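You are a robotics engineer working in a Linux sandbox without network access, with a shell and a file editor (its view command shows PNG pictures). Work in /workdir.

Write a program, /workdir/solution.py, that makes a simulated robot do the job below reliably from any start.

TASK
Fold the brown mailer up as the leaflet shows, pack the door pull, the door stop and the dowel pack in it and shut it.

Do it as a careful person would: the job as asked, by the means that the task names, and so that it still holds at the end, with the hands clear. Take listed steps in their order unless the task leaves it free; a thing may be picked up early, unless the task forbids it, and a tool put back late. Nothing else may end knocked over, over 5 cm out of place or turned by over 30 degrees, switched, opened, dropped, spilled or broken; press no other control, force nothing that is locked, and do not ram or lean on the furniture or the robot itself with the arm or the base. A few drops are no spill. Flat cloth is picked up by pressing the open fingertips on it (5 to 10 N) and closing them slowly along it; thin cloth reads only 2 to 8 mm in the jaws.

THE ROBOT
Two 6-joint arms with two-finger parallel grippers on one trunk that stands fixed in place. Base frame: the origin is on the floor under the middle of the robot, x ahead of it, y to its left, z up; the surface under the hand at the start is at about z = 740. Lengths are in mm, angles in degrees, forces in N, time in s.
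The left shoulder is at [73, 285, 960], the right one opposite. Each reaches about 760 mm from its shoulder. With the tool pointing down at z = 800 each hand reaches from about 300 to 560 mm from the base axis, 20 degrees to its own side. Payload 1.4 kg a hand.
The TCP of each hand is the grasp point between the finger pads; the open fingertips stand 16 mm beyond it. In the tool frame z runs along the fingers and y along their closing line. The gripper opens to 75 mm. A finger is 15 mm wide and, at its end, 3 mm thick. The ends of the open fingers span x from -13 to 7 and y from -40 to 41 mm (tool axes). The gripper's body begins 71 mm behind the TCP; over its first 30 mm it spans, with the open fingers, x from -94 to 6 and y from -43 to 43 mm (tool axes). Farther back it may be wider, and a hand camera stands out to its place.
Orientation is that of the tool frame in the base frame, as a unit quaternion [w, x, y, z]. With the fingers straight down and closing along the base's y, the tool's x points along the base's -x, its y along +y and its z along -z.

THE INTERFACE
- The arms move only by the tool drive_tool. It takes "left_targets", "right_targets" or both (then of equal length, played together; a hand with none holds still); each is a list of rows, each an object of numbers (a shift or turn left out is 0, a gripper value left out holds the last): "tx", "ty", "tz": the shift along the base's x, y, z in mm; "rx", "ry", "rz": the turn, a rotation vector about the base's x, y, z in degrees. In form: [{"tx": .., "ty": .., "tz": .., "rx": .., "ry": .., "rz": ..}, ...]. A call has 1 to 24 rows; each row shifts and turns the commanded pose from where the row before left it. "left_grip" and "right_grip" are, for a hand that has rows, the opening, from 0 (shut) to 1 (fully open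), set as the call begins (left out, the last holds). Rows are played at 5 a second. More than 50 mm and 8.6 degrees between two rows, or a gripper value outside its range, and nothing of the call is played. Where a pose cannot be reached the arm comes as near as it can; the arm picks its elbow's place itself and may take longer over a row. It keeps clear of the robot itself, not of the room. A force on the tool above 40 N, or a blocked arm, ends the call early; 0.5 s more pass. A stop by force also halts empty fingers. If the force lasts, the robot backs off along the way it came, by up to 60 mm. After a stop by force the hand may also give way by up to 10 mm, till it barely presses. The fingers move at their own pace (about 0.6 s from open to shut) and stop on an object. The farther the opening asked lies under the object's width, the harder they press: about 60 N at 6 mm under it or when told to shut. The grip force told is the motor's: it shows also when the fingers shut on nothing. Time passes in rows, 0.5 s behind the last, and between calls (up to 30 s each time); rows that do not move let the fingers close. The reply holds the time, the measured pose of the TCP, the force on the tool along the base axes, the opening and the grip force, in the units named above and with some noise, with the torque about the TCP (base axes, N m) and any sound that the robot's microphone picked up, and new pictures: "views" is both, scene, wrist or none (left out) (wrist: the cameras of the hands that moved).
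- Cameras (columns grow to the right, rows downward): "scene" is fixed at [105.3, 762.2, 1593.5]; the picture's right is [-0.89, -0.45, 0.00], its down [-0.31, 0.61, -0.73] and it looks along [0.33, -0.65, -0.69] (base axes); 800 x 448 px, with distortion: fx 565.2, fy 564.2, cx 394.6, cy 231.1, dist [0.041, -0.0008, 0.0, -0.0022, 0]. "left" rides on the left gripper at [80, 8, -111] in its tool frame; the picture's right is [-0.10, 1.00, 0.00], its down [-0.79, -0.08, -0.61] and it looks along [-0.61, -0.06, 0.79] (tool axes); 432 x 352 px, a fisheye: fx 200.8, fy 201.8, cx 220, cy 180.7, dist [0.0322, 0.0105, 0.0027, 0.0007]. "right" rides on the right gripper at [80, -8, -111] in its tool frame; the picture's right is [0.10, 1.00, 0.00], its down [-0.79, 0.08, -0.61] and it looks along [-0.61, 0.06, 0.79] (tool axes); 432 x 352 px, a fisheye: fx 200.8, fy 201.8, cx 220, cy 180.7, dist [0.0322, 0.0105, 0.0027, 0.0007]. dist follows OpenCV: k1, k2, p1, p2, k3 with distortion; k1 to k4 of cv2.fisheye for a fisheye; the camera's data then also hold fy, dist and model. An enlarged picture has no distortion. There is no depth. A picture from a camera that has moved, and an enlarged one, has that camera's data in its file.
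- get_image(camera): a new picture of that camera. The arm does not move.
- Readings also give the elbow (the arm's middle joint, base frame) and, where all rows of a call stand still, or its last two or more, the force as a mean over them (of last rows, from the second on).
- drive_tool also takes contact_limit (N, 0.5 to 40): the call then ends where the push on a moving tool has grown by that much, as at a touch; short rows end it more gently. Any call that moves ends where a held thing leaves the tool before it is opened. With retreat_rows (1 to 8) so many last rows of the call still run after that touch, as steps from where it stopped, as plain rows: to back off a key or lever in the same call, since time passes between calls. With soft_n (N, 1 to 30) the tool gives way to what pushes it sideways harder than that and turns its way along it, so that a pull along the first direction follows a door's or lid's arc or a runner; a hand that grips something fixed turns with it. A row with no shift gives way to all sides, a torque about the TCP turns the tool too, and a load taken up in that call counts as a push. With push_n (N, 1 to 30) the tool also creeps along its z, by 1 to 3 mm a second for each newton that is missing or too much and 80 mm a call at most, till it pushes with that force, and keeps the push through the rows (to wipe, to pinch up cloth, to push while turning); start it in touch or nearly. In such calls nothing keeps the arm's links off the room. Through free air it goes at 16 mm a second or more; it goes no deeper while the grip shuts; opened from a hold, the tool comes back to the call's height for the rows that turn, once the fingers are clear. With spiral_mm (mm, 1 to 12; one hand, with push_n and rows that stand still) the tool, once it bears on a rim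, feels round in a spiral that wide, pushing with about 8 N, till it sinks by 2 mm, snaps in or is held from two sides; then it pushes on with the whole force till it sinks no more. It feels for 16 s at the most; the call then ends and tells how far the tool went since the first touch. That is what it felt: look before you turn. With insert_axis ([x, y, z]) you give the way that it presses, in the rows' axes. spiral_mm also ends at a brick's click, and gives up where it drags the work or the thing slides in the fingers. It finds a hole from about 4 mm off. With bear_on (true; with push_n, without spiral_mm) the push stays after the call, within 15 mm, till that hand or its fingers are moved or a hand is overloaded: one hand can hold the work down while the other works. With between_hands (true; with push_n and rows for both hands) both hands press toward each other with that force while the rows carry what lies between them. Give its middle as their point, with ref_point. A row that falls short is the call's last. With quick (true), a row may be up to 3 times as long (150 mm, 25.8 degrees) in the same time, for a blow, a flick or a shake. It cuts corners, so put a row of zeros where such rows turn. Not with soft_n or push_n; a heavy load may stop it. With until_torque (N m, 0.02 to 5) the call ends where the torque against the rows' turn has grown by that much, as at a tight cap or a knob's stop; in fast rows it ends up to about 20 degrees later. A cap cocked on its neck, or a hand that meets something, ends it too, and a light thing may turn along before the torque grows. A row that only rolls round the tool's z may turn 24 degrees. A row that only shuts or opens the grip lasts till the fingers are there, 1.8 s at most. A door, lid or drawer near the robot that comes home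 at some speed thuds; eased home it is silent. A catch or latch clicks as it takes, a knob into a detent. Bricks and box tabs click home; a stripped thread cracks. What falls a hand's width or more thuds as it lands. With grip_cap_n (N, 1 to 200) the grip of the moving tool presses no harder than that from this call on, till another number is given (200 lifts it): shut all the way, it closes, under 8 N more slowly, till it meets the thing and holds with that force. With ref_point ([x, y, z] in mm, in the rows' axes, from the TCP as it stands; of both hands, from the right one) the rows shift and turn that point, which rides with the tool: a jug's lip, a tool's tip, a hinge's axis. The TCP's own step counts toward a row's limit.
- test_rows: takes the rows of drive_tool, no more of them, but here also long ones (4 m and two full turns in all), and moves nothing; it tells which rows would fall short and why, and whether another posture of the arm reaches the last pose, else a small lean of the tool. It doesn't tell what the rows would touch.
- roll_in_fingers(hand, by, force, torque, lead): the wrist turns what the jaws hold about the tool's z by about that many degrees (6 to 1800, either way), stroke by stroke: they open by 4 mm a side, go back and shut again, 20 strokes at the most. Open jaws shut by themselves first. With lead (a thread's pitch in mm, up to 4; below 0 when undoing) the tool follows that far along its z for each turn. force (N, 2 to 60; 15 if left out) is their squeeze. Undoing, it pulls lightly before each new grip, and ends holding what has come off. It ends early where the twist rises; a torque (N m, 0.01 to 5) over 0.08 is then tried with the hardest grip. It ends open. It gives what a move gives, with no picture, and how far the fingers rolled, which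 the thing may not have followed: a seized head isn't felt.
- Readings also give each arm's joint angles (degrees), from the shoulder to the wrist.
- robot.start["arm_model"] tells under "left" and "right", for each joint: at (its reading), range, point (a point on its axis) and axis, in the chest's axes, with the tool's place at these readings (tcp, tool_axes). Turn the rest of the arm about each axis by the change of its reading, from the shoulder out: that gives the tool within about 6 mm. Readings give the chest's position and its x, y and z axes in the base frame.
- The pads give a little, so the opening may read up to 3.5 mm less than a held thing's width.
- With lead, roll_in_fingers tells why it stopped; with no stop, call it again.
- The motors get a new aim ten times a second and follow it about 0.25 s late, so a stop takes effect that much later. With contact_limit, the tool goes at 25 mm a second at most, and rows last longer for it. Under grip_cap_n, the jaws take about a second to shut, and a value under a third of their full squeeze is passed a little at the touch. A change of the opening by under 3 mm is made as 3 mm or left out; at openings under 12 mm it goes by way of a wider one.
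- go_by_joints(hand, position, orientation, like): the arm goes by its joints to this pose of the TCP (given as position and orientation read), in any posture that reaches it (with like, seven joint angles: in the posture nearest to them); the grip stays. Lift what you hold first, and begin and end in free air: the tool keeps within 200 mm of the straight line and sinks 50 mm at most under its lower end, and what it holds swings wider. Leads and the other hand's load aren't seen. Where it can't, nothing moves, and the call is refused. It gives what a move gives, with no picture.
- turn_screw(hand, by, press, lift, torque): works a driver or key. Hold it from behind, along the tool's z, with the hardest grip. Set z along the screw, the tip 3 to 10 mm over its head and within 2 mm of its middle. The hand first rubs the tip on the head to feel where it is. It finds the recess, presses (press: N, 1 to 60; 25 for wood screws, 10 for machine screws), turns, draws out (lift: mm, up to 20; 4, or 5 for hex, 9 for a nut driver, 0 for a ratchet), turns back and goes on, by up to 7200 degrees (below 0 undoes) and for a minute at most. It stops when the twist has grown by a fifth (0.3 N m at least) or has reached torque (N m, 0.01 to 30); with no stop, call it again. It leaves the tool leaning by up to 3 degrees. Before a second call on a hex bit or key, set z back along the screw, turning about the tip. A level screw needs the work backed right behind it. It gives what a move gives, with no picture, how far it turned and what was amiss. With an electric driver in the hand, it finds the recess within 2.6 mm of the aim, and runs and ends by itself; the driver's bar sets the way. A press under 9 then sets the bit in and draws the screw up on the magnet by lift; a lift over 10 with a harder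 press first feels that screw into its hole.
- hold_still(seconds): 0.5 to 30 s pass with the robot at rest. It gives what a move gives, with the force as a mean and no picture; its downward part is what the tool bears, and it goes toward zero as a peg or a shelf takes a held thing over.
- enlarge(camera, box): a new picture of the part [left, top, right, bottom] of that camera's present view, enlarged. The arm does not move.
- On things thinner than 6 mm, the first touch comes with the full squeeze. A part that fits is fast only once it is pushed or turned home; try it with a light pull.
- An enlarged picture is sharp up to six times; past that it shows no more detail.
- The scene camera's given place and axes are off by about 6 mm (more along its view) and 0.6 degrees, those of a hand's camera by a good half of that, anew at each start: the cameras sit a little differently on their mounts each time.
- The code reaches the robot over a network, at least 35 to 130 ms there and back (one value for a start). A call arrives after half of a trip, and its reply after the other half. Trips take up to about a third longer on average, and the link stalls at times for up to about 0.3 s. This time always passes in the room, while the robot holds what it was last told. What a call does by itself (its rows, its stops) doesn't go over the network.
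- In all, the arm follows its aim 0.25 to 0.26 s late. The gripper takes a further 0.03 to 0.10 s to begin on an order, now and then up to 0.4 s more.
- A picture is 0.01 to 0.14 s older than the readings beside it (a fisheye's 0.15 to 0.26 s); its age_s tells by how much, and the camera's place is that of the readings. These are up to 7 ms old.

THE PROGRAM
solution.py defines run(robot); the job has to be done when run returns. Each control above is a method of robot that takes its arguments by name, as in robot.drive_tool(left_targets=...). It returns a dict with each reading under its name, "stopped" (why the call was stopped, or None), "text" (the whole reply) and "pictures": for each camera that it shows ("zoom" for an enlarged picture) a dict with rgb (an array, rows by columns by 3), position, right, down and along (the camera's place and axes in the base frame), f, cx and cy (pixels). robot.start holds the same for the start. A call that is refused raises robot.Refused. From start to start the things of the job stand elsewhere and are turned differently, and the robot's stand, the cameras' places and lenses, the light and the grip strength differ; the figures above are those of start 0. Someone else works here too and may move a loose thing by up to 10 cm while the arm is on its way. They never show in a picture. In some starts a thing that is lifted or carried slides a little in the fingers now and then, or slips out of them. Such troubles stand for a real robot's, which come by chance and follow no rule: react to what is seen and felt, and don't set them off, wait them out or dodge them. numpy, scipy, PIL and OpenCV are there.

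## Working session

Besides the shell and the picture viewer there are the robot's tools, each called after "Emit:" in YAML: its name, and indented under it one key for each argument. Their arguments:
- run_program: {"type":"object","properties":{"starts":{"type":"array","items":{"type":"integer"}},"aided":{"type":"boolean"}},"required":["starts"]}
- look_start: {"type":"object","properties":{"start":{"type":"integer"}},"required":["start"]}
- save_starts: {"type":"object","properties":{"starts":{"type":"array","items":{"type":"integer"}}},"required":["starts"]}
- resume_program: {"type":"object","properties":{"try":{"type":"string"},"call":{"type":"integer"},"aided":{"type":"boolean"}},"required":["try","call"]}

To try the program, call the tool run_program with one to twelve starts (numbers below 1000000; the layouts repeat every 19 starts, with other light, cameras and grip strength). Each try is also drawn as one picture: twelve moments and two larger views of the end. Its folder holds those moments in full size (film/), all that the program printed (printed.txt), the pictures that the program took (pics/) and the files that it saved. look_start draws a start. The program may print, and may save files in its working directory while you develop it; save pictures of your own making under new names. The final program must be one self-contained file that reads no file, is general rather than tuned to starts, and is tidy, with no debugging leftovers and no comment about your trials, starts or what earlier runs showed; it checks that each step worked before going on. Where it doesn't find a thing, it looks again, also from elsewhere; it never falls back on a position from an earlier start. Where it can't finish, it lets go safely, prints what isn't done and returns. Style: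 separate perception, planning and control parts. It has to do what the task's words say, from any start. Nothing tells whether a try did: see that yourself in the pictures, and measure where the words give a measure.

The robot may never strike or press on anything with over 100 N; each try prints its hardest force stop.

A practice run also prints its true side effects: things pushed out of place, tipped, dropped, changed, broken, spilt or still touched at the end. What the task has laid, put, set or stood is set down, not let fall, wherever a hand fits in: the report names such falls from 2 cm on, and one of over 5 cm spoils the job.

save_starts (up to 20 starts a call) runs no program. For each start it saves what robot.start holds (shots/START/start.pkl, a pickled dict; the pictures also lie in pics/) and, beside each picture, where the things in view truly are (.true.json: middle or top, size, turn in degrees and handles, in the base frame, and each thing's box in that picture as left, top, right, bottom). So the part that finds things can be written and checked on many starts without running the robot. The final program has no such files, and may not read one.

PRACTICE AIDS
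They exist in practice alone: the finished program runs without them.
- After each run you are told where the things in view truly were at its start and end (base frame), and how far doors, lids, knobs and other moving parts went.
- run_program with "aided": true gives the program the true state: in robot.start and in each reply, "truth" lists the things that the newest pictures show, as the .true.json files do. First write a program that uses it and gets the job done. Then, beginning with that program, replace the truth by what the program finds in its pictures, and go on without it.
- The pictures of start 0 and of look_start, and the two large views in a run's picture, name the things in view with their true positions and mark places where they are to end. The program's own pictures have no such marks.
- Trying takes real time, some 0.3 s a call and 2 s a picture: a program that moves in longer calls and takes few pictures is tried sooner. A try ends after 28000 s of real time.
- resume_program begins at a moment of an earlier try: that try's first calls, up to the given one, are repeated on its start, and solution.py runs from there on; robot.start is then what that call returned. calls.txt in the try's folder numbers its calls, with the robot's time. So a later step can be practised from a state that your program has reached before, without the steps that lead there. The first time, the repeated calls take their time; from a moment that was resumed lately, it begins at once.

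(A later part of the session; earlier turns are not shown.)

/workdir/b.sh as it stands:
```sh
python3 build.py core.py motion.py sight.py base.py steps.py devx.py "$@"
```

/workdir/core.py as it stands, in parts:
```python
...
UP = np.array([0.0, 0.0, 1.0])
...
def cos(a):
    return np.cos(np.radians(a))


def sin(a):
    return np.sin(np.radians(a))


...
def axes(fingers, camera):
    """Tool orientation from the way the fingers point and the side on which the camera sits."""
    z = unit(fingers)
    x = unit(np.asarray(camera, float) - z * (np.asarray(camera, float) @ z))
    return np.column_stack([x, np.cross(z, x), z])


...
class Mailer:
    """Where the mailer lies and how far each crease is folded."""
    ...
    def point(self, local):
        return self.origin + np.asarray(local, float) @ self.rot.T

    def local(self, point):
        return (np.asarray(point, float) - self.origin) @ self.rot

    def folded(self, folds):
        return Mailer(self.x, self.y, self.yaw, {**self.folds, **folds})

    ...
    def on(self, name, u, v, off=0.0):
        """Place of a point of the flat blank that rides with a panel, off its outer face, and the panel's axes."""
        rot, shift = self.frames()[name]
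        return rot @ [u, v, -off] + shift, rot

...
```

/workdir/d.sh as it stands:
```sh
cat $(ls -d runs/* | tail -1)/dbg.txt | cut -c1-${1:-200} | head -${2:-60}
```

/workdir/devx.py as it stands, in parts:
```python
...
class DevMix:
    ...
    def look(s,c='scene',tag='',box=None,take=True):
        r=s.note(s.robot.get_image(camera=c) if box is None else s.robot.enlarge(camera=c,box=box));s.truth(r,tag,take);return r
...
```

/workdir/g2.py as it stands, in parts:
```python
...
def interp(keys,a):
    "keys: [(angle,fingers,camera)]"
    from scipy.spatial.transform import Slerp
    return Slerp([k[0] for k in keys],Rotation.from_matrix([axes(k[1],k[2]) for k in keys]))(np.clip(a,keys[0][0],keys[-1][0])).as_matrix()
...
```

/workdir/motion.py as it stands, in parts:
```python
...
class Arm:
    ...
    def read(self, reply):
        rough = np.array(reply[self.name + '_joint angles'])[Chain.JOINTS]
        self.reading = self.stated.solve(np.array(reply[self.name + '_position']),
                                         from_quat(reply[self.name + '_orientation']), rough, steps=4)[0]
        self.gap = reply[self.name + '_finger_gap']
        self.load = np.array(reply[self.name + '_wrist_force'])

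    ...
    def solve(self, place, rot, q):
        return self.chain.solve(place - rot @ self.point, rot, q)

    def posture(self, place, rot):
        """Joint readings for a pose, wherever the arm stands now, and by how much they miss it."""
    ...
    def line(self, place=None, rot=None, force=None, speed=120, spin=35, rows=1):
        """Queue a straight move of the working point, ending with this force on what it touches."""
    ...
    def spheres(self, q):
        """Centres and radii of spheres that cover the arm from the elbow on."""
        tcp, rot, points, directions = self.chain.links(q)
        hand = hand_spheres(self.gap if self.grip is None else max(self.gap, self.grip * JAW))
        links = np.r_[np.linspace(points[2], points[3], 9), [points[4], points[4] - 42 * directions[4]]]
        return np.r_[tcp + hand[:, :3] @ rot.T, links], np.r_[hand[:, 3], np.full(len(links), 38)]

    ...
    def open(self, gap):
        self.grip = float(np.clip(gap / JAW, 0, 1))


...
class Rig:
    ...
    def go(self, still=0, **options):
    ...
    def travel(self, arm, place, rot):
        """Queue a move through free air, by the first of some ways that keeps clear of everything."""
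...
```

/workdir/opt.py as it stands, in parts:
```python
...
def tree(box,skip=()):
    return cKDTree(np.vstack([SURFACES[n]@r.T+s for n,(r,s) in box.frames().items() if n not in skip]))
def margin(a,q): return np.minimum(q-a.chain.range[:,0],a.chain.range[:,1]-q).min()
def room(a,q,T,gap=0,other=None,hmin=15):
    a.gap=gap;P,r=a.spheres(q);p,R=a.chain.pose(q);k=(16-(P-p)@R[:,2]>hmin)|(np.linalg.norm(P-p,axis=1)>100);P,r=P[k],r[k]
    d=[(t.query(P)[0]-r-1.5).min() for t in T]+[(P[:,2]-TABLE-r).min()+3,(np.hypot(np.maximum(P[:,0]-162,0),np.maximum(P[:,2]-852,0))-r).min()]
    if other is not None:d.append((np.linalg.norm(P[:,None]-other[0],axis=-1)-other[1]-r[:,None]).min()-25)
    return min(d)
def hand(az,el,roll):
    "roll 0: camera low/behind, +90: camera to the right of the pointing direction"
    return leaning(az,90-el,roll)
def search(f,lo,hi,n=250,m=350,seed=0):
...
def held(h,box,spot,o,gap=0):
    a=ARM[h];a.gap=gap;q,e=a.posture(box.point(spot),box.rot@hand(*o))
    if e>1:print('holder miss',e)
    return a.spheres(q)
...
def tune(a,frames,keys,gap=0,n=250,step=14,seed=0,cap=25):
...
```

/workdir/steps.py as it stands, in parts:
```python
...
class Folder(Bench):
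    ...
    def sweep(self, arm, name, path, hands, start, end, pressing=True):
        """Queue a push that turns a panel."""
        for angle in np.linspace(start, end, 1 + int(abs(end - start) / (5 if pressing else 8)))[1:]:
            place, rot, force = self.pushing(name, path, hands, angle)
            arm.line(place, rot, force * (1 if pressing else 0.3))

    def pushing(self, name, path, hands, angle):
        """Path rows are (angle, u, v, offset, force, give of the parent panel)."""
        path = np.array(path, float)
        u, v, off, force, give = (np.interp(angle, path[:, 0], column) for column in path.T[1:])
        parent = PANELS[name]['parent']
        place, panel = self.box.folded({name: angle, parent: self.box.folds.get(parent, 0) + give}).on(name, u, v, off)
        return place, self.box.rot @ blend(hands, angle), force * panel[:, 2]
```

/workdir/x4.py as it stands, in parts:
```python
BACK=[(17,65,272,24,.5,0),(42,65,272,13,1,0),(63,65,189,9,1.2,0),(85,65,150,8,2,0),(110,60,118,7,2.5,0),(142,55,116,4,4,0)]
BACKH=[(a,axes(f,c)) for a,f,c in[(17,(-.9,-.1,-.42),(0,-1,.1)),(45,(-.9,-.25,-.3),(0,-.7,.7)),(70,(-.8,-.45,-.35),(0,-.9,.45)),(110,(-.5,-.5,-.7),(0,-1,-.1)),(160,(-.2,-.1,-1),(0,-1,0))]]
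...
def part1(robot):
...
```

```bash
cd /workdir; cat opt.py g8.py check.py; cat sight.py
```

```text
"dev: fast clearance + search helpers"
from motion import *
import pickle,functools
np.set_printoptions(precision=1,suppress=True,linewidth=200)
ST=pickle.load(open('/workdir/shots/17/start.pkl','rb'));ARM={h:Arm(h,ST) for h in('left','right')}
U,V=np.array([1.,0,0]),np.array([0,1.,0])
def tree(box,skip=()):
    return cKDTree(np.vstack([SURFACES[n]@r.T+s for n,(r,s) in box.frames().items() if n not in skip]))
def margin(a,q): return np.minimum(q-a.chain.range[:,0],a.chain.range[:,1]-q).min()
def room(a,q,T,gap=0,other=None,hmin=15):
    a.gap=gap;P,r=a.spheres(q);p,R=a.chain.pose(q);k=(16-(P-p)@R[:,2]>hmin)|(np.linalg.norm(P-p,axis=1)>100);P,r=P[k],r[k]
    d=[(t.query(P)[0]-r-1.5).min() for t in T]+[(P[:,2]-TABLE-r).min()+3,(np.hypot(np.maximum(P[:,0]-162,0),np.maximum(P[:,2]-852,0))-r).min()]
    if other is not None:d.append((np.linalg.norm(P[:,None]-other[0],axis=-1)-other[1]-r[:,None]).min()-25)
    return min(d)
def hand(az,el,roll):
    "roll 0: camera low/behind, +90: camera to the right of the pointing direction"
    return leaning(az,90-el,roll)
def search(f,lo,hi,n=250,m=350,seed=0):
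    g=np.random.default_rng(seed);lo,hi=np.array(lo,float),np.array(hi,float);X=[g.uniform(lo,hi) for _ in range(n)];S=sorted([(f(x),tuple(x)) for x in X])[::-1][:3];out=[]
    for s,x in S:
        x=np.array(x)
        for i in range(m//3):
            y=np.clip(x+g.normal(size=len(x))*(hi-lo)*.12*.98**i,lo,hi);t=f(y)
            if t>s:s,x=t,y
        out.append((round(s,1),x))
    return sorted(out,key=lambda o:-o[0])
def blend(keys,at):
    return Slerp([k[0] for k in keys],Rotation.from_matrix([hand(*k[1:]) for k in keys]))(np.clip(at,keys[0][0],keys[-1][0])).as_matrix()
def held(h,box,spot,o,gap=0):
    a=ARM[h];a.gap=gap;q,e=a.posture(box.point(spot),box.rot@hand(*o))
    if e>1:print('holder miss',e)
    return a.spheres(q)
def score(a,frames,keys,gap=0,cap=25,verbose=False):
    "frames: lists (per layout) of (at,place,box rot,[trees],other)"
    S=[]
    for F in frames:
        q=None
        for at,p,r,T,o in F:
            R=r@blend(keys,at);q,e=a.posture(p,R) if q is None else a.chain.solve(p-R@a.point,R,q,steps=12)
            c=room(a,q,T,gap,o,hmin=28);S.append(min(c,margin(a,q)*1.5-e,cap))
            if verbose:print('  ',round(at),q,'room',round(c),'miss',round(e,1))
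    S=np.array(S);K=np.array(keys)[:,1:]
    return S.min()+.3*S.mean()-.01*np.abs(np.diff(K,axis=0)).sum()
def tune(a,frames,keys,gap=0,n=250,step=14,seed=0,cap=25):
    g=np.random.default_rng(seed);K=np.array(keys,float);s=score(a,frames,K,gap,cap)
    for i in range(n):
        N=K.copy();d=g.normal(size=(len(K),3))*step*.992**i*[1,.6,1.3]
        N[:,1:]+=d*(g.random((len(K),1))<.5) if i%3 else d[0]
        t=score(a,frames,N,gap,cap)
        if t>s:s,K=t,N
    return round(s,1),np.round(K).astype(int).tolist()
from opt import *
import sys
R=ARM['right'];B=[Mailer(390,-45,-130,{'front':72,'back':72,'lid':-3})]
def frames(name,sv,extra={}):
    out=[]
    for b in B:
        o=held('left',b,(-45,-15,3),(40,62,0));F=[]
        for a in range(-15,150,16):
            w=72+np.interp(a,[0,50,90,140],[0,10,4,-8]);bb=b.folded({**extra,name:max(a,0),name.split()[1]:w})
            p=b.folded({**extra,name:a,name.split()[1]:w}).on(name,149,sv*(64+36),6)[0];F.append((a,p,b.rot,[tree(bb,[name])],o))
        out.append(F)
    return out
if sys.argv[1]=='f':
    F=frames('right front ear',-1);s,K=tune(R,F,[(0,170,52,0),(145,180,55,0)]);print(s,K);score(R,F,K,verbose=True)
else:
    F=frames('right back ear',1,{'right front ear':72})
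    for k in([(0,180,35,0),(70,160,40,0),(145,140,55,0)],[(0,180,45,80),(70,160,45,40),(145,140,55,0)],[(0,180,45,-80),(70,160,45,-40),(145,140,55,0)]):
        s,K=tune(R,F,k);print(s,K)
    score(R,F,K,verbose=True)
"dev only: clearance checker and renderer"
from core import *
import pickle
np.set_printoptions(precision=1,suppress=True,linewidth=200)
_m=pickle.load(open('/workdir/shots/17/start.pkl','rb'))['arm_model']
CH={h:Chain(_m[h]) for h in _m}
def xmin(h): return np.interp(h,[0,20,40,55,68,72],[-6,-20,-38,-58,-90,-94])
def thick(h): return np.interp(h,[0,25,65,72],[2.5,7,22,22])
def hand_points(gap):
    P={}
    for s,nm in((1,'f+'),(-1,'f-')):
        pts=[]
        for h in np.r_[0:73:4]:
            for x in np.linspace(xmin(h),6.5,max(2,int((6.5-xmin(h))/8)+1)):
                for y in(gap/2,gap/2+thick(h)):pts.append((x,s*y,16-h,0))
        pts=np.array(pts);P['tip'+nm[1]]=pts[pts[:,2]>3];P[nm]=pts[pts[:,2]<=3]
    w=max(41,gap/2+22)
    P['plate']=np.array([(x,y,16-h,0) for x in np.linspace(-94,6,11) for y in np.linspace(-w,w,11) for h in(72,80,88)]+[(x,y,16-h,0) for x in np.linspace(-94,6,11) for y in np.linspace(-43,43,9) for h in(100,112)])
    P['motor']=np.array([(-44,0,16-h,30) for h in range(115,185,12)])
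    P['cam']=np.array([(90,0,-122,22),(80,0,-111,16)]+[(x,0,-128+(x-90)*.0,8) for x in range(-10,80,10)])
    return P
_hp={}
def robot_points(h,q,gap):
    p,R,pts,ax=CH[h].links(q);g=round(gap)
    if g not in _hp:_hp[g]=hand_points(g)
    P={k:np.c_[v[:,:3]@R.T+p,v[:,3]] for k,v in _hp[g].items()}
    cap=lambda a,b,r:np.c_[np.linspace(a,b,max(2,int(np.linalg.norm(b-a)/15))),np.full(max(2,int(np.linalg.norm(b-a)/15)),r)]
    P['upper']=cap(pts[1],pts[2],40);P['fore']=cap(pts[2],pts[3],36);P['J4']=np.r_[cap(pts[3]-ax[3]*12,pts[3]+ax[3]*12,38),cap(pts[3],pts[4],26)]
    P['J5']=cap(pts[4],pts[4]-ax[4]*38,42)
    return P
def poly_dist(poly,X):
    a=poly;b=np.roll(poly,-1,0);d=b-a
    t=np.clip(((X[:,None]-a)*d).sum(-1)/(d*d).sum(-1),0,1)
    D=np.linalg.norm(X[:,None]-(a+t[...,None]*d),axis=-1).min(1)
    return np.where(inside(poly,X),0,D)
def panel_clear(P,fr,name):
    R,t=fr[name];L=(P[:,:3]-t)@R;d2=poly_dist(PANELS[name]['outline'],L[:,:2])
    d=(np.hypot(d2,L[:,2])-P[:,3]).min()-1.5
    ins=d2==0
    if ins.any() and L[ins,2].min()<0<L[ins,2].max() and d<5: d=min(d,-min(-L[ins,2].min(),L[ins,2].max()))
    return d
def clearances(state,box,limit=15):
    "state {hand:(q,gap)}"
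    out={};PP={h:robot_points(h,*s) for h,s in state.items()};fr=box.frames() if box else {}
    for h,P in PP.items():
        for k,X in P.items():
            out[h[0],k,'table']=(X[:,2]-X[:,3]).min()-TABLE
            if k!='upper': out[h[0],k,'shelf']=(np.hypot(np.maximum(X[:,0]-162,0),np.maximum(X[:,2]-852,0))-X[:,3]).min()
            if k in('upper',):continue
            for n in fr:
                R,t=fr[n];c=R@np.r_[PANELS[n]['outline'].mean(0),0]+t
                if np.linalg.norm(X[:,:3]-c,axis=1).min()<190: out[h[0],k,n]=panel_clear(X,fr,n)
    if len(PP)==2:
        for k,A in PP['left'].items():
            for k2,B in PP['right'].items():
                A2=A[::max(1,len(A)//40)];B2=B[::max(1,len(B)//40)]
                out['LR',k,k2]=(np.linalg.norm(A2[:,None,:3]-B2[None,:,:3],axis=-1)-A2[:,None,3]-B2[None,:,3]).min()-25
    return {k:v for k,v in out.items() if v<limit}
def ik(h,p,R,tip=(0,0,16),q=None):
    c=CH[h];tcp=p-R@np.array(tip,float)
    if q is None:
        best=None
        for roll in(0,-80,80):
            q0=np.array([heading(tcp-c.points[0]),50,60,40,90,roll]);r=c.solve(tcp,R,q0)
            if best is None or r[1]<best[1]:best=r
            if best[1]<.1:break
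        return best
    return c.solve(tcp,R,q)
def margin(h,q):
    r=CH[h].range;m=np.minimum(q-r[:,0],r[:,1]-q);m[2]=min(m[2],165-q[2]);return m.min(),int(m.argmin())+1
def render(state,box,az=200,el=35,scale=.8,size=(440,360),c=(400,0,830)):
    f=-np.array([cos(el)*cos(az),cos(el)*sin(az),sin(el)]);r=unit(np.cross(f,UP));d=np.cross(f,r)
    im=np.full((size[1],size[0],3),245,np.uint8);pr=lambda X:(np.c_[(X-c)@r,(X-c)@d]*scale+np.array(size)/2)
    zb=np.full(im.shape[:2],1e9);Y,Xg=np.mgrid[:size[1],:size[0]]
    for x in range(200,801,100):cv2.line(im,*[tuple(a) for a in pr(np.array([[x,-500,740],[x,500,740.]])).astype(int)],(215,215,215))
    for y in range(-500,501,100):cv2.line(im,*[tuple(a) for a in pr(np.array([[200,y,740],[800,y,740.]])).astype(int)],(215,215,215))
    for n,(R,t) in (box.frames() if box else {}).items():
        X=np.c_[PANELS[n]['outline'],np.zeros(len(PANELS[n]['outline']))]@R.T+t;m=np.zeros(im.shape[:2],np.uint8);uv=pr(X).round().astype(np.int32)
        cv2.fillPoly(m,[uv],1);cv2.polylines(m,[uv],True,2);nn=R[:,2]
        if abs(nn@f)<.02:continue
        z=((t-c)@nn-((Xg-size[0]/2)*(r@nn)+(Y-size[1]/2)*(d@nn))/scale)/(f@nn);k=(m>0)&(z<zb);zb[k]=z[k]
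        im[k]=np.array([120,180,225])*(.6+.4*abs(nn@unit([.3,.5,1])));im[k&(m==2)]=(30,50,80)
    for h,s in state.items():
        for k,P in robot_points(h,*s).items():
            col=np.array({'cam':(0,160,0),'J5':(0,0,200),'plate':(90,90,90)}.get(k,(200,80,0) if k[0] in'ft' and k!='fore' else (150,150,150)))
            for (u,v),z,rad in zip(pr(P[:,:3]),(P[:,:3]-c)@f,P[:,3]):
                rr=max(rad,2.5)*scale;a,b,e,g=max(0,int(v-rr)),max(0,int(v+rr+1)),max(0,int(u-rr)),max(0,int(u+rr+1))
                dd=rr*rr-(Xg[a:b,e:g]-u)**2-(Y[a:b,e:g]-v)**2;zz=z-np.sqrt(np.maximum(dd,0))/scale;m=(dd>0)&(zz<zb[a:b,e:g])
                zb[a:b,e:g][m]=zz[m];im[a:b,e:g][m]=(col*(.5+.5*np.sqrt(dd[m]/rr/rr))[:,None])
    return im
def evaluate(h,frames,other=None,limit=8,show=None,quiet=False,skip=lambda k:False):
    "frames: list of (p,R,tip,gap,box); returns worst things"
    q=None;worst={};mm=(999,0,0);miss=0;ims=[];qs=[]
    for i,(p,R,tip,gap,box) in enumerate(frames):
        q,e=ik(h,p,R,tip,q);miss=max(miss,e);qs.append(q);mm=min(mm,(*margin(h,q),i));st={h:(q,gap),**(other or {})}
        for k,v in clearances(st,box,limit).items():
            if not k[1].startswith('tip') and not skip(k) and v<worst.get(k,(99,))[0]:worst[k]=(v,i)
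        if show and i in show: ims+=[render(st,box,az,el) for az,el in((0,89),(-60,25))]
    if not quiet:
        print(f'miss {miss:.1f} margin {mm[0]:.0f} J{mm[1]}@{mm[2]}',' | '.join(f"{'/'.join(k)} {v:.0f}@{i}" for k,(v,i) in sorted(worst.items(),key=lambda x:x[1])[:7]))
    if ims:
        from mont import mont
        mont(ims[::2]+ims[1::2],len(ims)//2,'/workdir/tmp/m.png')
    return miss,mm[0],min([v for v,i in worst.values()]+[limit]),qs
from motion import *


class View:
    """A picture with the camera that took it."""

    def __init__(self, picture, place=None, rot=None, hidden=None):
        self.picture = picture
        self.rgb = picture['rgb']
        self.place = np.array(picture['position'], float) if place is None else place
        self.rot = np.column_stack([picture[k] for k in ('right', 'down', 'along')]) if rot is None else rot
        self.hidden = np.zeros(self.rgb.shape[:2], bool) if hidden is None else hidden

    def moved(self, change):
        """The same picture as seen by a camera shifted and turned a little."""
        return View(self.picture, self.place + change[:3], from_rotvec(change[3:]) @ self.rot, self.hidden)

    def project(self, points):
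        """Pixels of points in the room; those that the lens cannot see land far outside the picture."""
        lens = self.picture
        x, y, z = np.moveaxis((points - self.place) @ self.rot, -1, 0)
        if lens.get('model') == 'fisheye':
            r = np.hypot(x, y) + 1e-9
            angle = np.arctan2(r, z)
            gain = angle * np.polyval([*lens['dist'][::-1], 1], angle ** 2) / r
            a, b, seen = x * gain, y * gain, angle < 1.4
        else:
            a, b = x / np.maximum(z, 1), y / np.maximum(z, 1)
            r2 = a * a + b * b
            k1, k2, p1, p2, k3 = lens.get('dist', np.zeros(5))
            gain = np.polyval([k3, k2, k1, 1], r2)
            a, b = (a * gain + 2 * p1 * a * b + p2 * (r2 + 2 * a * a),
                    b * gain + 2 * p2 * a * b + p1 * (r2 + 2 * b * b))
            seen = (z > 1) & (r2 < 1.5)
        pixels = np.stack([lens['cx'] + lens['f'] * a, lens['cy'] + lens.get('fy', lens['f']) * b], -1)
        return np.where(seen[..., None], pixels, -1000.0)

    def shows(self, pixels):
        """Which pixels lie in the picture and are not covered."""
        return map_coordinates((~self.hidden).astype(np.uint8), [pixels[..., 1], pixels[..., 0]], order=0) > 0

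    def sample(self, image, pixels):
        return map_coordinates(image, [pixels[..., 1], pixels[..., 0]], order=1)

    def yellowness(self):
        """High on card and pale wood, low on the table, the floor and the robot, in light and in shade."""
        r, g, b = np.log(gaussian_filter(self.rgb.astype(np.float32), (0.8, 0.8, 0)) + 12).transpose(2, 0, 1)
        return g - b - 0.25 * (r - g)


def gripper_solids(gap):
    """Point sets in the tool frame whose hulls hold the fingers and the gripper's body."""
    profile = [(0, -6, 2.5), (20, -20, 6), (40, -38, 13), (55, -58, 18), (68, -90, 22), (74, -94, 24)]
    solids = [[(x, s * y, FINGERTIP - h) for h, back, thick in (lower, upper)
               for x in np.linspace(back, 6.5, 5) for y in (gap / 2, gap / 2 + thick)]
              for s in (1, -1) for lower, upper in zip(profile, profile[1:])]
    wide = max(48, gap / 2 + 24)
    for half, ends in ((wide, (-57, -74)), (45, (-60, -100))):
        solids.append([(x, y, z) for x in (-94, -40, 6.5) for y in np.linspace(-half, half, 7) for z in ends])
    solids.append([(-44 + 32 * cos(a), 32 * sin(a), z) for a in range(0, 360, 30) for z in (-100, -150, -200)])
    return [np.array(solid, float) for solid in solids]


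class HandCamera:
    """The camera on one hand, with what has been learnt about its mount."""

    def __init__(self, arm, start):
        self.arm = arm
        view = View(start['pictures'][arm.name])
        tcp, rot = arm.stated.pose(arm.reading)
        self.nominal = (view.place - tcp) @ rot, rot.T @ view.rot
        self.mount = np.zeros(6)

    def pose(self, tcp, rot, mount):
        return tcp + rot @ (self.nominal[0] + mount[:3]), rot @ from_rotvec(mount[3:]) @ self.nominal[1]

    def view(self, picture):
        """The picture with the camera's true place; the joint readings follow from the place that it states."""
        arm, stated = self.arm, View(picture)
        rot = stated.rot @ self.nominal[1].T
        arm.reading = arm.stated.solve(stated.place - rot @ self.nominal[0], rot, arm.reading, steps=6)[0]
        tcp, rot = arm.chain.pose(arm.q)
        view = View(picture, *self.pose(tcp, rot, self.mount))
        hidden = np.zeros(view.hidden.shape, np.uint8)
        for solid in gripper_solids(self.arm.gap):
            pixels = view.project(tcp + solid @ rot.T)
            cv2.fillConvexPoly(hidden, cv2.convexHull(pixels[pixels[:, 0] > -999].astype(np.int32)), 1)
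        rows, columns = np.indices(hidden.shape)
        hidden[np.hypot(columns - picture['cx'], rows - picture['cy']) > 1.12 * picture['f']] = 1
        view.hidden = cv2.dilate(hidden, np.ones((13, 13), np.uint8)) > 0
        return view


def table_grid(x_range, y_range, step, height=TABLE):
    x, y = np.meshgrid(np.arange(*x_range, step), np.arange(*y_range, step), indexing='ij')
    return np.stack([x, y, np.full(x.shape, height)], -1).astype(float)


def flat_outline():
    """Points round the rim of the flat blank, with their outward normals."""
    points, normals = [], []
    for panel in PANELS.values():
        for a, b in zip(panel['outline'], np.roll(panel['outline'], -1, 0)):
            count = round(np.linalg.norm(b - a) / 6)
            for f in (np.arange(count) + 0.5) / max(count, 1):
                point, normal = a + f * (b - a), unit([b[1] - a[1], a[0] - b[0]])
                beyond = point + np.outer([1, 5], normal)
                if not any(inside(other['outline'], beyond).any() for other in PANELS.values()):
                    points.append([*point, CARD])
                    normals.append([*normal, 0])
    return np.array(points), np.array(normals)


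FLAT_OUTLINE = flat_outline()


def search_blank(view, near=None):
    """Rough pose of the flat blank: the best match of its outline to the card colour on the table."""
    step, half = 8, 46
    grid = table_grid((200 - half * step, 620 + half * step), (-350 - half * step, 350 + half * step), step)
    pixels = view.project(grid)
    seen, colour = view.shows(pixels), view.sample(view.yellowness(), pixels)
    low, high = np.percentile(colour[seen], [40, 96])
    card = (np.clip(2 * (colour - (low + high) / 2) / (high - low + 1e-3), -0.7, 0.7) * seen).astype(np.float32)
    best = None
    for yaw in range(-180, 180, 5) if near is None else near.yaw + np.arange(-16, 17, 4):
        shape = np.zeros((2 * half + 1, 2 * half + 1), np.uint8)
        for panel in PANELS.values():
            corners = panel['outline'] @ turn(UP, yaw)[:2, :2].T / step + half
            cv2.fillPoly(shape, [np.round(corners[:, ::-1]).astype(np.int32)], 1)
        template = 1.5 * shape - 0.5 * cv2.dilate(shape, np.ones((9, 9), np.uint8))
        score = cv2.matchTemplate(card, template.astype(np.float32), cv2.TM_CCORR)
        if near is not None:
            score[np.linalg.norm(grid[half:-half, half:-half] - near.origin, axis=-1) > 130] = -1e9
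        i, j = np.unravel_index(score.argmax(), score.shape)
        if best is None or score[i, j] > best[0]:
            best = score[i, j], Mailer(*grid[i + half, j + half, :2], yaw)
    return best[1]


def register(view, blank, reaches=(22, 14, 8, 5, 3, 3)):
    """Correct a view's camera pose by the rim of the flat blank; also gives how many rim points fit."""
    image = gaussian_filter(view.rgb.astype(np.float32) @ np.float32([0.3, 0.9, -0.6]), 0.7)
    points, outward = blank.point(FLAT_OUTLINE[0]), FLAT_OUTLINE[1] @ blank.rot.T
    fitting = 0
    for reach in reaches:
        pixels = view.project(points)
        along = view.project(points + np.cross(UP, outward)) - pixels
        normal = along[:, ::-1] * [1, -1] / (np.linalg.norm(along, axis=1)[:, None] + 1e-9)
        normal *= np.sign(((view.project(points + outward) - pixels) * normal).sum(1))[:, None]
        offsets = np.arange(-reach - 1.5, reach + 1.6, 0.5)
        across = pixels[:, None] + offsets[:, None] * normal[:, None]
        profile, seen = view.sample(image, across), view.shows(across)
        found, strength = peaks((profile[:, :-2] - profile[:, 2:]) * seen[:, :-2] * seen[:, 2:])
        good = (strength > 4) & view.shows(pixels)
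        if good.sum() < 40:
            return view, 0
        target = pixels + (offsets[1] + 0.5 * found)[:, None] * normal
        for _ in range(4):
            def misfit(change):
                return ((view.moved(change).project(points[good]) - target[good]) * normal[good]).sum(1)
            change, residual = robust_step(misfit, np.array([20, 20, 20, 6, 6, 6.0]))
            view = view.moved(change)
        fitting = int((np.abs(residual) < 0.8).sum())
    return view, fitting


def sight_blank(view, blank):
    """The view with its camera placed where it must be if the flat blank lies at this pose."""
    rough = search_blank(view, blank)
    view = View(view.picture, blank.point(rough.local(view.place)), blank.rot @ rough.rot.T @ view.rot, view.hidden)
    return register(view, blank)


def peaks(curves):
    """Place, to a fraction of a step, and height of the top of each row."""
    rows, top = np.arange(len(curves)), curves[:, 1:-1].argmax(1) + 1
    a, b, c = curves[rows, top - 1], curves[rows, top], curves[rows, top + 1]
    return top + np.clip(0.5 * (a - c) / np.minimum(a - 2 * b + c, -1e-6), -1, 1), b


def robust_step(misfit, spread):
    """One Gauss-Newton step that gives little weight to outliers; spread is how far each unknown may go."""
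    residual = misfit(np.zeros(len(spread)))
    jac = np.stack([(misfit(0.01 * e) - residual) / 0.01 for e in np.eye(len(spread))], 1)
    scale = max(0.4, 1.5 * np.median(np.abs(residual)))
    weight = 1 / (1 + (residual / scale) ** 2) ** 2 / scale ** 2
    normal = jac.T @ (weight[:, None] * jac) + np.diag(1 / spread ** 2)
    return -np.linalg.solve(normal, jac.T @ (weight * residual)), residual


def calibrate(sightings, blank):
    """Fit the joint offsets and camera mounts to views registered on the blank; gives the blank's pose and the misfit.

    A sighting is (hand camera, joint readings, registered view)."""
    cameras = list(dict.fromkeys(camera for camera, _, _ in sightings))
    prior = np.r_[0.01, 0.01, 0.01, np.tile(np.r_[[0.25] * 6, [1.4] * 3, [0.25] * 3, [1.4] * 3], len(cameras))]

    def unpack(x):
        return Mailer(blank.x + x[0], blank.y + x[1], blank.yaw + x[2]), dict(zip(cameras, x[3:].reshape(-1, 15)))

    def misfit(x):
        moved, unknowns = unpack(x)
        chains = {camera: camera.arm.stated.corrected(unknowns[camera]) for camera in cameras}
        errors = []
        for camera, q, view in sightings:
            place, rot = camera.pose(*chains[camera].pose(q), unknowns[camera][9:])
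            errors += [moved.local(place) - blank.local(view.place),
                       4 * to_rotvec(moved.rot.T @ rot @ view.rot.T @ blank.rot)]
        return np.r_[np.concatenate(errors), prior * x]

    rough = least_squares(misfit, np.zeros(len(prior)), max_nfev=5)
    fit = least_squares(misfit, rough.x, loss='soft_l1', f_scale=2.5, max_nfev=8)
    moved, unknowns = unpack(fit.x)
    for camera in cameras:
        camera.arm.chain, camera.mount = camera.arm.stated.corrected(unknowns[camera]), unknowns[camera][9:]
    return moved, np.sqrt(np.mean(fit.fun[:6 * len(sightings)] ** 2))
```

View /workdir/start0/pics/000_scene.png

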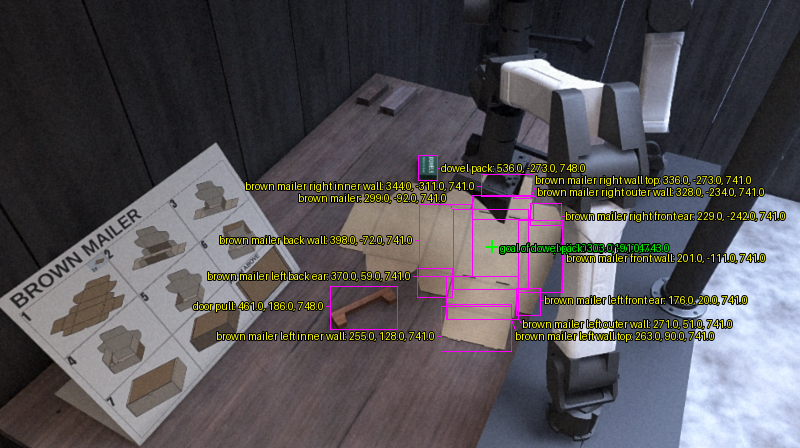

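```bash
cd /workdir; cat > x5.py <<'E'
def run(robot):
    H=part1(robot);L,R=H.arms;b=H.box
    p,r,f=H.pushing('back',BACK,BACKH,27);H.travel(R,p+b.rot@U*70,r);R.line(p);H.go()
    for top in(55,75,100):
        H.sweep(R,'back',BACK,BACKH,27,top);H.go(still=2);H.look('right',take=False);H.sweep(R,'back',BACK,BACKH,top,27,False);H.go(still=1);H.look('right')
E
sh b.sh x4.py x5.py 039_start13:120; cut -c1-150 runs/039_start13/dbg.txt
```

```text
--- live after call 67
[67]  TRUTH 389 -45 z760 yaw -130.5 tilt 16 back=17 front=28 lid=-1
[71]  l tip [ -7.1 -33.2   0.1] err [ 0.9 -1.1 -2.9] [-0.7  0.6 -0.1] F [ 0.1 -4.8 17.1] gap 0.0
[72]  TRUTH 388 -44 z741 yaw -130.5 tilt 0 back=17 front=26 lid=-1
[74] 92 r tip [61.9 70.2 78.8] err [-1.7  1.2  0. ] [0.1 0.5 0.1] F [-0.3  2.4 -1.9] gap 0.0
[75]  TRUTH 388 -44 z741 yaw -130.5 tilt 0 back=87 front=26 lid=3
[76] 127 r tip [53.3 25.1 56.6] err [ -4.  -11.4   9.6] [-2.5  2.   0.9] F [-1.7  2.6  3.3] gap 0.0
[77]  TRUTH 388 -44 z741 yaw -130.5 tilt 0 back=126 front=26
[78] 142 r tip [45.6 18.8 51.1] err [-9.4 -6.7 14.4] [-2.2  3.4  0.3] F [-1.   2.7  6.6] gap 0.0
[79]  TRUTH 388 -44 z741 yaw -130.5 tilt 0 back=133 front=26 lid=-10
[81]  TRUTH 388 -44 z741 yaw -130.5 tilt 0 back=62 front=26 Rwing=1
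[87]  r tip [28.5 24.6  0.4] err [ 3.5 -7.4 -2.6] [-0.7 -0.8  0.8] F [-1.3 -0.8 23. ] gap 0.0
[88]  TRUTH 388 -44 z741 yaw -130.5 tilt 0 back=62 front=26 Rwing=1
[89] 92 l tip [-44.4 -74.2  50.6] err [ 0.6 -7.  -6.1] [-1.7 -0.4  0.3] F [-0.4 -7.4  1.7] gap 0.0
[90]  TRUTH 388 -44 z741 yaw -130.5 tilt 0 back=62 front=82 Rwing=1
[91] 127 l tip [-45.6 -37.9  41.5] err [-0.6 -3.3 -5. ] [-1.   0.1  0.2] F [ 1.6 -7.1  2.6] gap 0.0
[92]  TRUTH 388 -44 z741 yaw -130.5 tilt 0 back=62 front=126 Rwing=1
[93] 143 l tip [-46.  -30.6  34.3] err [-1.  -7.1 -1.5] [-1.8 -0.4  0.4] F [ 1.4 -7.2  6.5] gap 0.0
[94]  TRUTH 388 -44 z741 yaw -130.5 tilt 0 back=62 front=137 Lfe=-5 Rfe=-5
[96]  TRUTH 388 -44 z741 yaw -130.5 tilt 0 back=62 front=72 Lfe=-1 Rfe=-1 Rwing=1
[98]  TRUTH 388 -44 z741 yaw -130.5 tilt 0 back=62 front=72 Lfe=-1 Rfe=-1 Rwing=1 tuck=-1
[102]  TRUTH 388 -44 z741 yaw -130.5 tilt 0 back=62 front=72 Lfe=-1 Rfe=-1
   TRAVEL right lack 1.9 ends 31.4 -4.0
[104] 50 r tip [138.8 -45.8  39.6] err [ 0.9 -4.6 -2.7] [-0.8 -0.6  0.3] F [ 2.  -3.1  1. ] gap 0.0
[105]  TRUTH 388 -44 z741 yaw -130.5 tilt 0 back=62 front=84 Lfe=-1 Rfe=48
[106] 100 r tip [108.6 -38.4  44.3] err [ 5.5 -3.7 -4.4] [-0.8 -1.6  0.3] F [ 4.4 -0.3 -0.9] gap 0.0
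[107]  TRUTH 388 -44 z741 yaw -130.5 tilt 0 back=62 front=80 Lfe=-1 Rfe=106
[108] 148 r tip [ 69.8 -63.6  43.7] err [-1.2 -4.2 -1.3] [-0.7 -0.2  0.5] F [2.3 1.4 0.9] gap 0.0
[109]  TRUTH 388 -44 z741 yaw -130.5 tilt 0 back=62 front=57 Lfe=-1 Rfe=153
[111]  TRUTH 388 -44 z741 yaw -130.5 tilt 0 back=62 front=57 Lfe=-1 Rfe=79
   TRAVEL right lack 0.1 ends 69.5 -5.1
[113] 50 r tip [129.5  47.   48.1] err [-8.4 -1.3  2.6] [-0.2  1.6  1.1] F [ 0.2  0.4 -1.2] gap 0.0
[114]  TRUTH 390 -45 z741 yaw -129.5 tilt 0 back=37 front=57 Lfe=-1 Rbe=-2 Rfe=79 Rwing=1
[115] 100 r tip [92.6 44.6 55.4] err [-10.5   1.7   2.6] [0.3 1.9 0.5] F [3.  0.3 0. ] gap 0.0
[116]  TRUTH 390 -45 z741 yaw -129.5 tilt 0 back=37 front=57 Lfe=-1 Rbe=-2 Rfe=79 Rwing=1
[117] 148 r tip [65.8 71.  45.8] err [-5.2  4.3  0.7] [ 0.8  1.1 -0.3] F [ 3.2 -1.1  0.8] gap 0.0
[118]  TRUTH 390 -45 z741 yaw -129.5 tilt 0 back=37 front=57 Lfe=-1 Rbe=-2 Rfe=79 Rwing=1
[120]  TRUTH 390 -45 z741 yaw -129.5 tilt 0 back=37 front=57 Lfe=-1 Rbe=-2 Rfe=79 Rwing=1
```

Emit:
resume_program:
  try: "039_start13"
  call: 120
  aided: true

```text
start 13: the program ran to its end; ended at 325 s after 14 calls; force stops 0; side effects: fittings is still touched; picture: runs/041_start13/film.png
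truly, at the start (base frame, mm): brown mailer middle [391.0, -43.0, 741.0], turned -131.0 degrees; door pull middle [493.0, 400.0, 748.0], turned -93.0 degrees; brown mailer inside top [394.0, -46.0, 743.0], turned -131.0 degrees; door stop middle [296.0, -409.0, 748.0], turned -58.0 degrees; dowel pack middle [652.0, -384.0, 748.0], turned -60.0 degrees; brown mailer front wall middle [315.0, 23.0, 741.0], turned to 0.0 degrees (shut 90.0, open 0.0); brown mailer right front ear middle [228.0, -78.0, 741.0], turned to -0.0 degrees (shut 90.0, open 0.0); brown mailer right wall top middle [268.0, -182.0, 741.0], turned to 0.0 degrees (shut 90.0, open 0.0); brown mailer right outer wall middle [295.0, -152.0, 741.0], turned to 0.0 degrees (shut 90.0, open 0.0); brown mailer right inner wall middle [242.0, -211.0, 741.0], turned to 0.0 degrees (shut 90.0, open 0.0); brown mailer left front ear middle [405.0, 123.0, 741.0], turned to -0.0 degrees (shut 90.0, open 0.0); brown mailer right back ear middle [377.0, -209.0, 741.0], turned to 0.0 degrees (shut 90.0, open 0.0); brown mailer left outer wall middle [486.0, 66.0, 741.0], turned to 0.0 degrees (shut 90.0, open 0.0); brown mailer back wall middle [466.0, -109.0, 741.0], turned to -0.0 degrees (shut 90.0, open 0.0); brown mailer right lid wing middle [458.0, -268.0, 741.0], turned to 0.0 degrees (shut 90.0, open 0.0); brown mailer left wall top middle [513.0, 96.0, 741.0], turned to 0.0 degrees (shut 90.0, open 0.0)
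truly, at the end (base frame, mm): brown mailer middle [391.0, -44.0, 741.0], turned -129.0 degrees; door pull middle [493.0, 400.0, 748.0], turned -93.0 degrees; brown mailer inside top [394.0, -46.0, 743.0], turned -129.0 degrees; door stop middle [296.0, -409.0, 748.0], turned -58.0 degrees; brown mailer front wall middle [326.0, 8.0, 772.0], turned to 57.2 degrees (shut 90.0, open 0.0); brown mailer left outer wall middle [482.0, 69.0, 742.0], turned to 0.0 degrees (shut 90.0, open 0.0); brown mailer left front ear middle [410.0, 113.0, 771.0], turned to -0.9 degrees (shut 90.0, open 0.0); brown mailer back wall middle [457.0, -97.0, 772.0], turned to 56.2 degrees (shut 90.0, open 0.0); brown mailer right lid wing middle [422.0, -229.0, 854.0], turned to 1.1 degrees (shut 90.0, open 0.0); brown mailer left back ear middle [540.0, 8.0, 771.0], turned to 0.0 degrees (shut 90.0, open 0.0); brown mailer left wall top middle [507.0, 100.0, 742.0], turned to -0.0 degrees (shut 90.0, open 0.0); brown mailer tuck flap middle [543.0, -167.0, 931.0], turned to -0.7 degrees (shut 90.0, open 0.0); brown mailer lid middle [501.0, -132.0, 853.0], turned to -1.2 degrees (shut 90.0, open 0.0); brown mailer right front ear middle [276.0, -93.0, 786.0], turned to 79.1 degrees (shut 90.0, open 0.0); brown mailer left inner wall middle [532.0, 131.0, 742.0], turned to -0.0 degrees (shut 90.0, open 0.0); brown mailer right back ear middle [373.0, -201.0, 770.0], turned to -1.5 degrees (shut 90.0, open 0.0)
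truly, parts that move: brown mailer front wall turns from 90 (shut) to 0 (open) degrees: 0 at the start, 0 to 57.2 on the way, 57.2 at the end; brown mailer right front ear turns from 90 (shut) to 0 (open) degrees: -0 at the start, -0 to 79.1 on the way, 79.1 at the end; brown mailer right wall top turns from 90 (shut) to 0 (open) degrees: 0 at the start, 0 to 0.6 on the way, 0.6 at the end; brown mailer right outer wall turns from 90 (shut) to 0 (open) degrees: 0 at the start, 0 to 0 on the way, -0 at the end; brown mailer right inner wall turns from 90 (shut) to 0 (open) degrees: 0 at the start, 0 to 0 on the way, 0 at the end; brown mailer left front ear turns from 90 (shut) to 0 (open) degrees: -0 at the start, -0.9 to -0 on the way, -0.9 at the end; brown mailer right back ear turns from 90 (shut) to 0 (open) degrees: 0 at the start, -1.6 to 0 on the way, -1.5 at the end; brown mailer left outer wall turns from 90 (shut) to 0 (open) degrees: 0 at the start, 0 to 0 on the way, 0 at the end
```

```bash
cd /workdir; sh d.sh
```

```text
--- live after call 120
[120]  TRUTH 390 -45 z741 yaw -129.5 tilt 0 back=37 front=57 Lfe=-1 Rbe=-2 Rfe=79 Rwing=1
[124]  TRUTH 390 -45 z741 yaw -129.5 tilt 0 back=55 front=57 Lfe=-1 Rbe=-2 Rfe=79 Rwing=1 tuck=-1
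[126]  TRUTH 390 -45 z741 yaw -129.5 tilt 0 back=55 front=57 Lfe=-1 Rbe=-2 Rfe=79 Rwing=1
[128]  TRUTH 390 -45 z741 yaw -129.5 tilt 0 back=76 front=57 Lfe=-1 Rbe=-2 Rfe=79 Rwing=1
[130]  TRUTH 390 -45 z741 yaw -129.5 tilt 0 back=56 front=57 Lfe=-1 Rbe=-2 Rfe=79 Rwing=1
[132]  TRUTH 390 -45 z741 yaw -129.5 tilt 0 back=95 front=57 Lfe=-1 lid=-2 Rbe=-2 Rfe=79 Rwing=1
[134]  TRUTH 390 -45 z741 yaw -129.5 tilt 0 back=56 front=57 Lfe=-1 lid=-1 Rbe=-2 Rfe=79 Rwing=1
```

```bash
cd /workdir
cat > g10.py <<'E'
from opt import *
L=ARM['left'];print(L.chain.range.T)
for x in(380,410,440):
  B=[Mailer(x+dx,dy,-90+dw,{'front':f,'back':f}) for dx,dy,dw,f in((0,0,0,90),(10,10,4,72),(-10,-10,-4,90))];T=[tree(b,['base']) for b in B]
  def f(z):
    s=[]
    for b,t in zip(B,T):
        q,e=L.posture(b.point((z[0],z[1],3)),b.rot@hand(*z[2:]));P,r=L.spheres(q);u=b.local(P)
        s.append(min(room(L,q,[t]),1.5*margin(L,q)-e,25,(-(u[:,0]+r)+np.interp(u[:,2],[0,60,200],[25,15,-15])).min()))
    return min(s)-.03*abs(z[0])-.05*abs(z[1])+.05*z[3]
  print(x,search(f,[-50,-30,-30,45,-60],[-10,30,100,85,130],n=100,m=240))
E
time python3 g10.py
```

```text
[[-148.  -88.    2.  -88.    2. -118.]
 [ 173.  118.  158.   88.  178.  118.]]
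380 [(np.float64(17.1), array([-10. ,   3.2,  48.3,  49.3, -50.1])), (np.float64(16.0), array([-42.4,   9.8,  60.1,  51.6, -32.6])), (np.float64(12.9), array([-37.4, -17.1,  33. ,  57.3, -59.7]))]
410 [(np.float64(17.1), array([-10. ,   3.2,  48.3,  49.3, -50.1])), (np.float64(16.0), array([-42.4,   9.8,  60.1,  51.6, -32.6])), (np.float64(12.9), array([-37.4, -17.1,  33. ,  57.3, -59.7]))]
440 [(np.float64(17.1), array([-10. ,   3.2,  48.3,  49.3, -50.1])), (np.float64(16.0), array([-42.4,   9.8,  60.1,  51.6, -32.6])), (np.float64(12.9), array([-37.4, -17.1,  33. ,  57.3, -59.7]))]
real	0m11.800s
user	0m11.735s
sys	0m0.076s
```

```bash
cd /workdir; cat > g11.py <<'E'
from opt import *
R=ARM['right']
for ears in(0,79):
 for x in(400,430):
  b=Mailer(x,0,-90,{'front':72,'back':68,'right front ear':ears,'right back ear':ears});T=tree(b,['base','right outer','right top','right inner'])
  for skew in(0,10,20,30):
    q=None;o=[]
    for a in(-5,20,35,45,55,65):
        r=b.rot@axes((U*sin(a)-UP*cos(a))*cos(skew)+V*sin(skew),-V)
        R.point=np.array([0,np.sign(r[:,1]@b.rot@-U)*32,16]);p=b.point((186,0,3))
        q,e=R.posture(p,r) if q is None else R.solve(p,r,q);R.gap=64;P,rr=R.spheres(q)
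        o.append(f'{a}: {(T.query(P)[0]-rr-1.5).min():.0f}/{margin(R,q)-e:.0f}')
    print(ears,x,skew,' '.join(o))
E
time python3 g11.py; cat e11.py
```

```text
0 400 0 -5: 16/53 20: -26/39 35: -30/26 45: -35/14 55: -35/-1 65: -26/-25
0 400 10 -5: 29/43 20: 11/53 35: 4/40 45: -2/29 55: -9/15 65: -11/-4
0 400 20 -5: 44/30 20: 35/41 35: 30/48 45: 25/40 55: 15/32 65: 2/14
0 400 30 -5: 39/19 20: 31/29 35: 28/38 45: 25/36 55: 13/28 65: 0/22
0 430 0 -5: 16/48 20: -26/34 35: -30/21 45: -34/8 55: -33/-10 65: -21/-33
0 430 10 -5: 29/51 20: 11/50 35: 3/37 45: -3/26 55: -10/11 65: -9/-10
0 430 20 -5: 44/38 20: 35/48 35: 30/48 45: 25/40 55: 15/31 65: 2/12
0 430 30 -5: 39/27 20: 31/36 35: 28/45 45: 25/36 55: 13/28 65: 0/21
79 400 0 -5: 24/53 20: -26/39 35: -30/26 45: -35/14 55: -35/-1 65: -26/-25
79 400 10 -5: 36/43 20: 11/53 35: -7/40 45: -14/29 55: -14/15 65: -13/-4
79 400 20 -5: 52/30 20: 17/41 35: -9/48 45: -10/40 55: -10/32 65: -11/14
79 400 30 -5: 53/19 20: 16/29 35: -3/38 45: -14/36 55: -10/28 65: -12/22
79 430 0 -5: 25/48 20: -26/34 35: -30/21 45: -34/8 55: -33/-10 65: -23/-33
79 430 10 -5: 36/51 20: 11/50 35: -7/37 45: -14/26 55: -14/11 65: -12/-10
79 430 20 -5: 52/38 20: 17/48 35: -9/48 45: -10/40 55: -10/31 65: -11/12
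79 430 30 -5: 53/27 20: 16/36 35: -3/45 45: -14/36 55: -10/28 65: -12/21
def run(robot):
    H,L,R=setup(robot)
    def Rt(a):
        t=np.radians(a);return frame(Rm@[np.sin(t),0,-np.cos(t)],Rm@[0,-1,0])
    sg=-np.sign(Rt(0)[:,1]@Rm[:,0]);R.use([0,sg*37.5,16])
    U=188;V=0
    H.play(right=R.line(M(U,V,60),Rt(-5)),left=L.line([200,420,950],tool(40,0,0)),grip={'right':1})
    H.play(right=R.line(M(U,V,12),v=60)+R.line(M(U,V,3),v=20)+R.line(F=[0,0,-22],n=4),still=1);H.show('right')
    H.play(right=R.line(n=6),grip={'right':.86},opt=dict(grip_cap_n=14),still=1);H.show('right')
    R.use([0,sg*R.gap/2,16]);R.plan=(M(U,V,3),)+R.plan[1:]
    for a in(30,60):
        H.play(right=R.line(R=Rt(a),w=20));H.show('right');H.look('right')
    H.play(right=R.line(n=2),grip={'right':1},still=1);H.look('right')
    H.note(robot.hold_still(seconds=10));H.look('right')
    H.play(right=R.line(F=[0,0,0],n=3)+R.line(M(U,V,60)),still=1);H.look('right');H.look('scene')
    def G(a,r):
        t=np.radians(a);d=Rm@[np.cos(t),0,np.sin(t)];return M(190,-20,1.5)+d*r,frame(-d+.35*Rm[:,1],Rm@[0,-1,0])
    R.use([0,0,16])
    H.play(right=R.line(M(230,V,110),Rt(0))+R.line(M(285,-20,70),G(30,0)[1])+R.line(*G(30,95)),grip={'right':.4},opt=dict(grip_cap_n=200))
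    H.play(right=R.line(*G(30,25),v=50),still=1);H.show('right');H.look('right')
    H.play(right=R.line(n=4),grip={'right':0});H.show('right');H.look('right')
    a0=30
    for top in(60,90,120,150):
        tr=[]
        for a in range(a0,top+1,5):
            p,Rg=G(a,25);tr+=R.line(p,Rg,F=Rg[:,2]*3+[0,0,-2])
        a0=top;H.play(right=tr,still=1);H.show('right',top);H.look('right')
    H.play(right=R.line(F=[0,0,0],n=2),grip={'right':.3},still=2);H.look('right')
    tr=[]
    for a in range(150,80,-10):tr+=R.line(*G(a,40))
    H.play(right=tr+R.line(*G(80,110)),still=2);H.look('right');H.look('scene')
real	0m0.944s
user	0m0.798s
sys	0m0.154s
```

```bash
cd /workdir; cat > g8.py <<'E'
from opt import *
import sys
R=ARM['right'];B=[Mailer(410,0,-90,{'front':72,'back':66,'lid':-3,'right inner':24})]
def frames(name,sv,extra={}):
    out=[]
    for b in B:
        o=held('left',b,(-45,-5,3),(40,58,-30));F=[]
        for a in range(-20,150,14):
            w=72+np.interp(a,[0,50,90,140],[0,10,6,4]);bb=b.folded({**extra,name:max(a,0),name.split()[1]:w})
            p=b.folded({**extra,name:a,name.split()[1]:w}).on(name,149,sv*(64+np.interp(a,[0,140],[26,18])),6)[0];F.append((a,p,b.rot,[tree(bb,[name])],o))
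            n=bb.frames()[name][0][:,2];F[-1]=F[-1]+()
        out.append(F)
    return out
if sys.argv[1]=='f':
    F=frames('right front ear',-1)
    for k in([(0,150,55,0),(145,190,60,0)],[(0,150,55,60),(145,190,60,60)],[(0,150,55,-60),(145,190,60,-60)]):
        s,K=tune(R,F,k,n=150);print(s,K)
else:
    F=frames('right back ear',1,{'right front ear':72})
    for k in([(0,180,35,0),(70,160,40,0),(145,140,55,0)],[(0,180,45,80),(70,160,45,40),(145,140,55,0)],[(0,180,45,-80),(70,160,45,-60),(145,140,55,-40)]):
        s,K=tune(R,F,k,n=200);print(s,K)
E
(python3 g8.py f > tmp/f.txt &); python3 g8.py b; cat tmp/f.txt
```

```text
21.0 [[0, 135, 51, -60], [70, 131, 59, -12], [145, 137, 54, -9]]
21.4 [[0, 133, 47, 87], [70, 132, 40, 48], [145, 153, 61, -20]]
22.5 [[0, 146, 44, -42], [70, 124, 67, -33], [145, 125, 53, -6]]
32.5 [[0, 179, 55, 66], [145, 178, 57, 66]]
32.4 [[0, 169, 67, 96], [145, 171, 71, 96]]
32.4 [[0, 187, 52, 45], [145, 185, 54, 43]]
```

```bash
cd /workdir; python3 - <<'E'
import re
t=open('opt.py').read()
t=t.replace("for at,p,r,T,o in F:","for at,p,r,T,o,*n in F:").replace("S.append(min(c,margin(a,q)*1.5-e,cap))","S.append(min(c,margin(a,q)*1.5-e,cap,*[100*(R[:,2]@m)+5-25*max(0,R[:,0]@-m*-1*0)-40*max(0,-R[:,0]@m) for m in n]))")
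open('opt.py','w').write(t)
t=open('g8.py').read()
t=t.replace("n=bb.frames()[name][0][:,2];F[-1]=F[-1]+()","n=bb.frames()[name][0][:,2];F[-1]=F[-1]+(n,)")
t=t.replace("([(0,180,35,0),(70,160,40,0),(145,140,55,0)],[(0,180,45,80),(70,160,45,40),(145,140,55,0)],[(0,180,45,-80),(70,160,45,-60),(145,140,55,-40)])","([(0,210,35,0),(70,170,45,0),(145,140,55,0)],[(0,210,35,80),(70,170,45,40),(145,140,55,0)],[(0,210,35,-80),(70,170,45,-60),(145,140,55,-40)])")
t=t.replace("(0,150,55,","(0,130,50,")
open('g8.py','w').write(t)
E
(python3 g8.py f > tmp/f.txt &); python3 g8.py b; cat tmp/f.txt
```

```text
7.7 [[0, 189, 24, 64], [70, 137, 40, 43], [145, 139, 40, 40]]
8.5 [[0, 191, 27, 55], [70, 133, 42, 39], [145, 136, 46, 27]]
9.7 [[0, 192, 29, 51], [70, 145, 40, 86], [145, 126, 54, 64]]
12.9 [[0, 119, 59, -43], [145, 198, 49, -14]]
11.1 [[0, 108, 69, 106], [145, 168, 80, 102]]
13.7 [[0, 135, 62, -47], [145, 188, 48, -15]]
```

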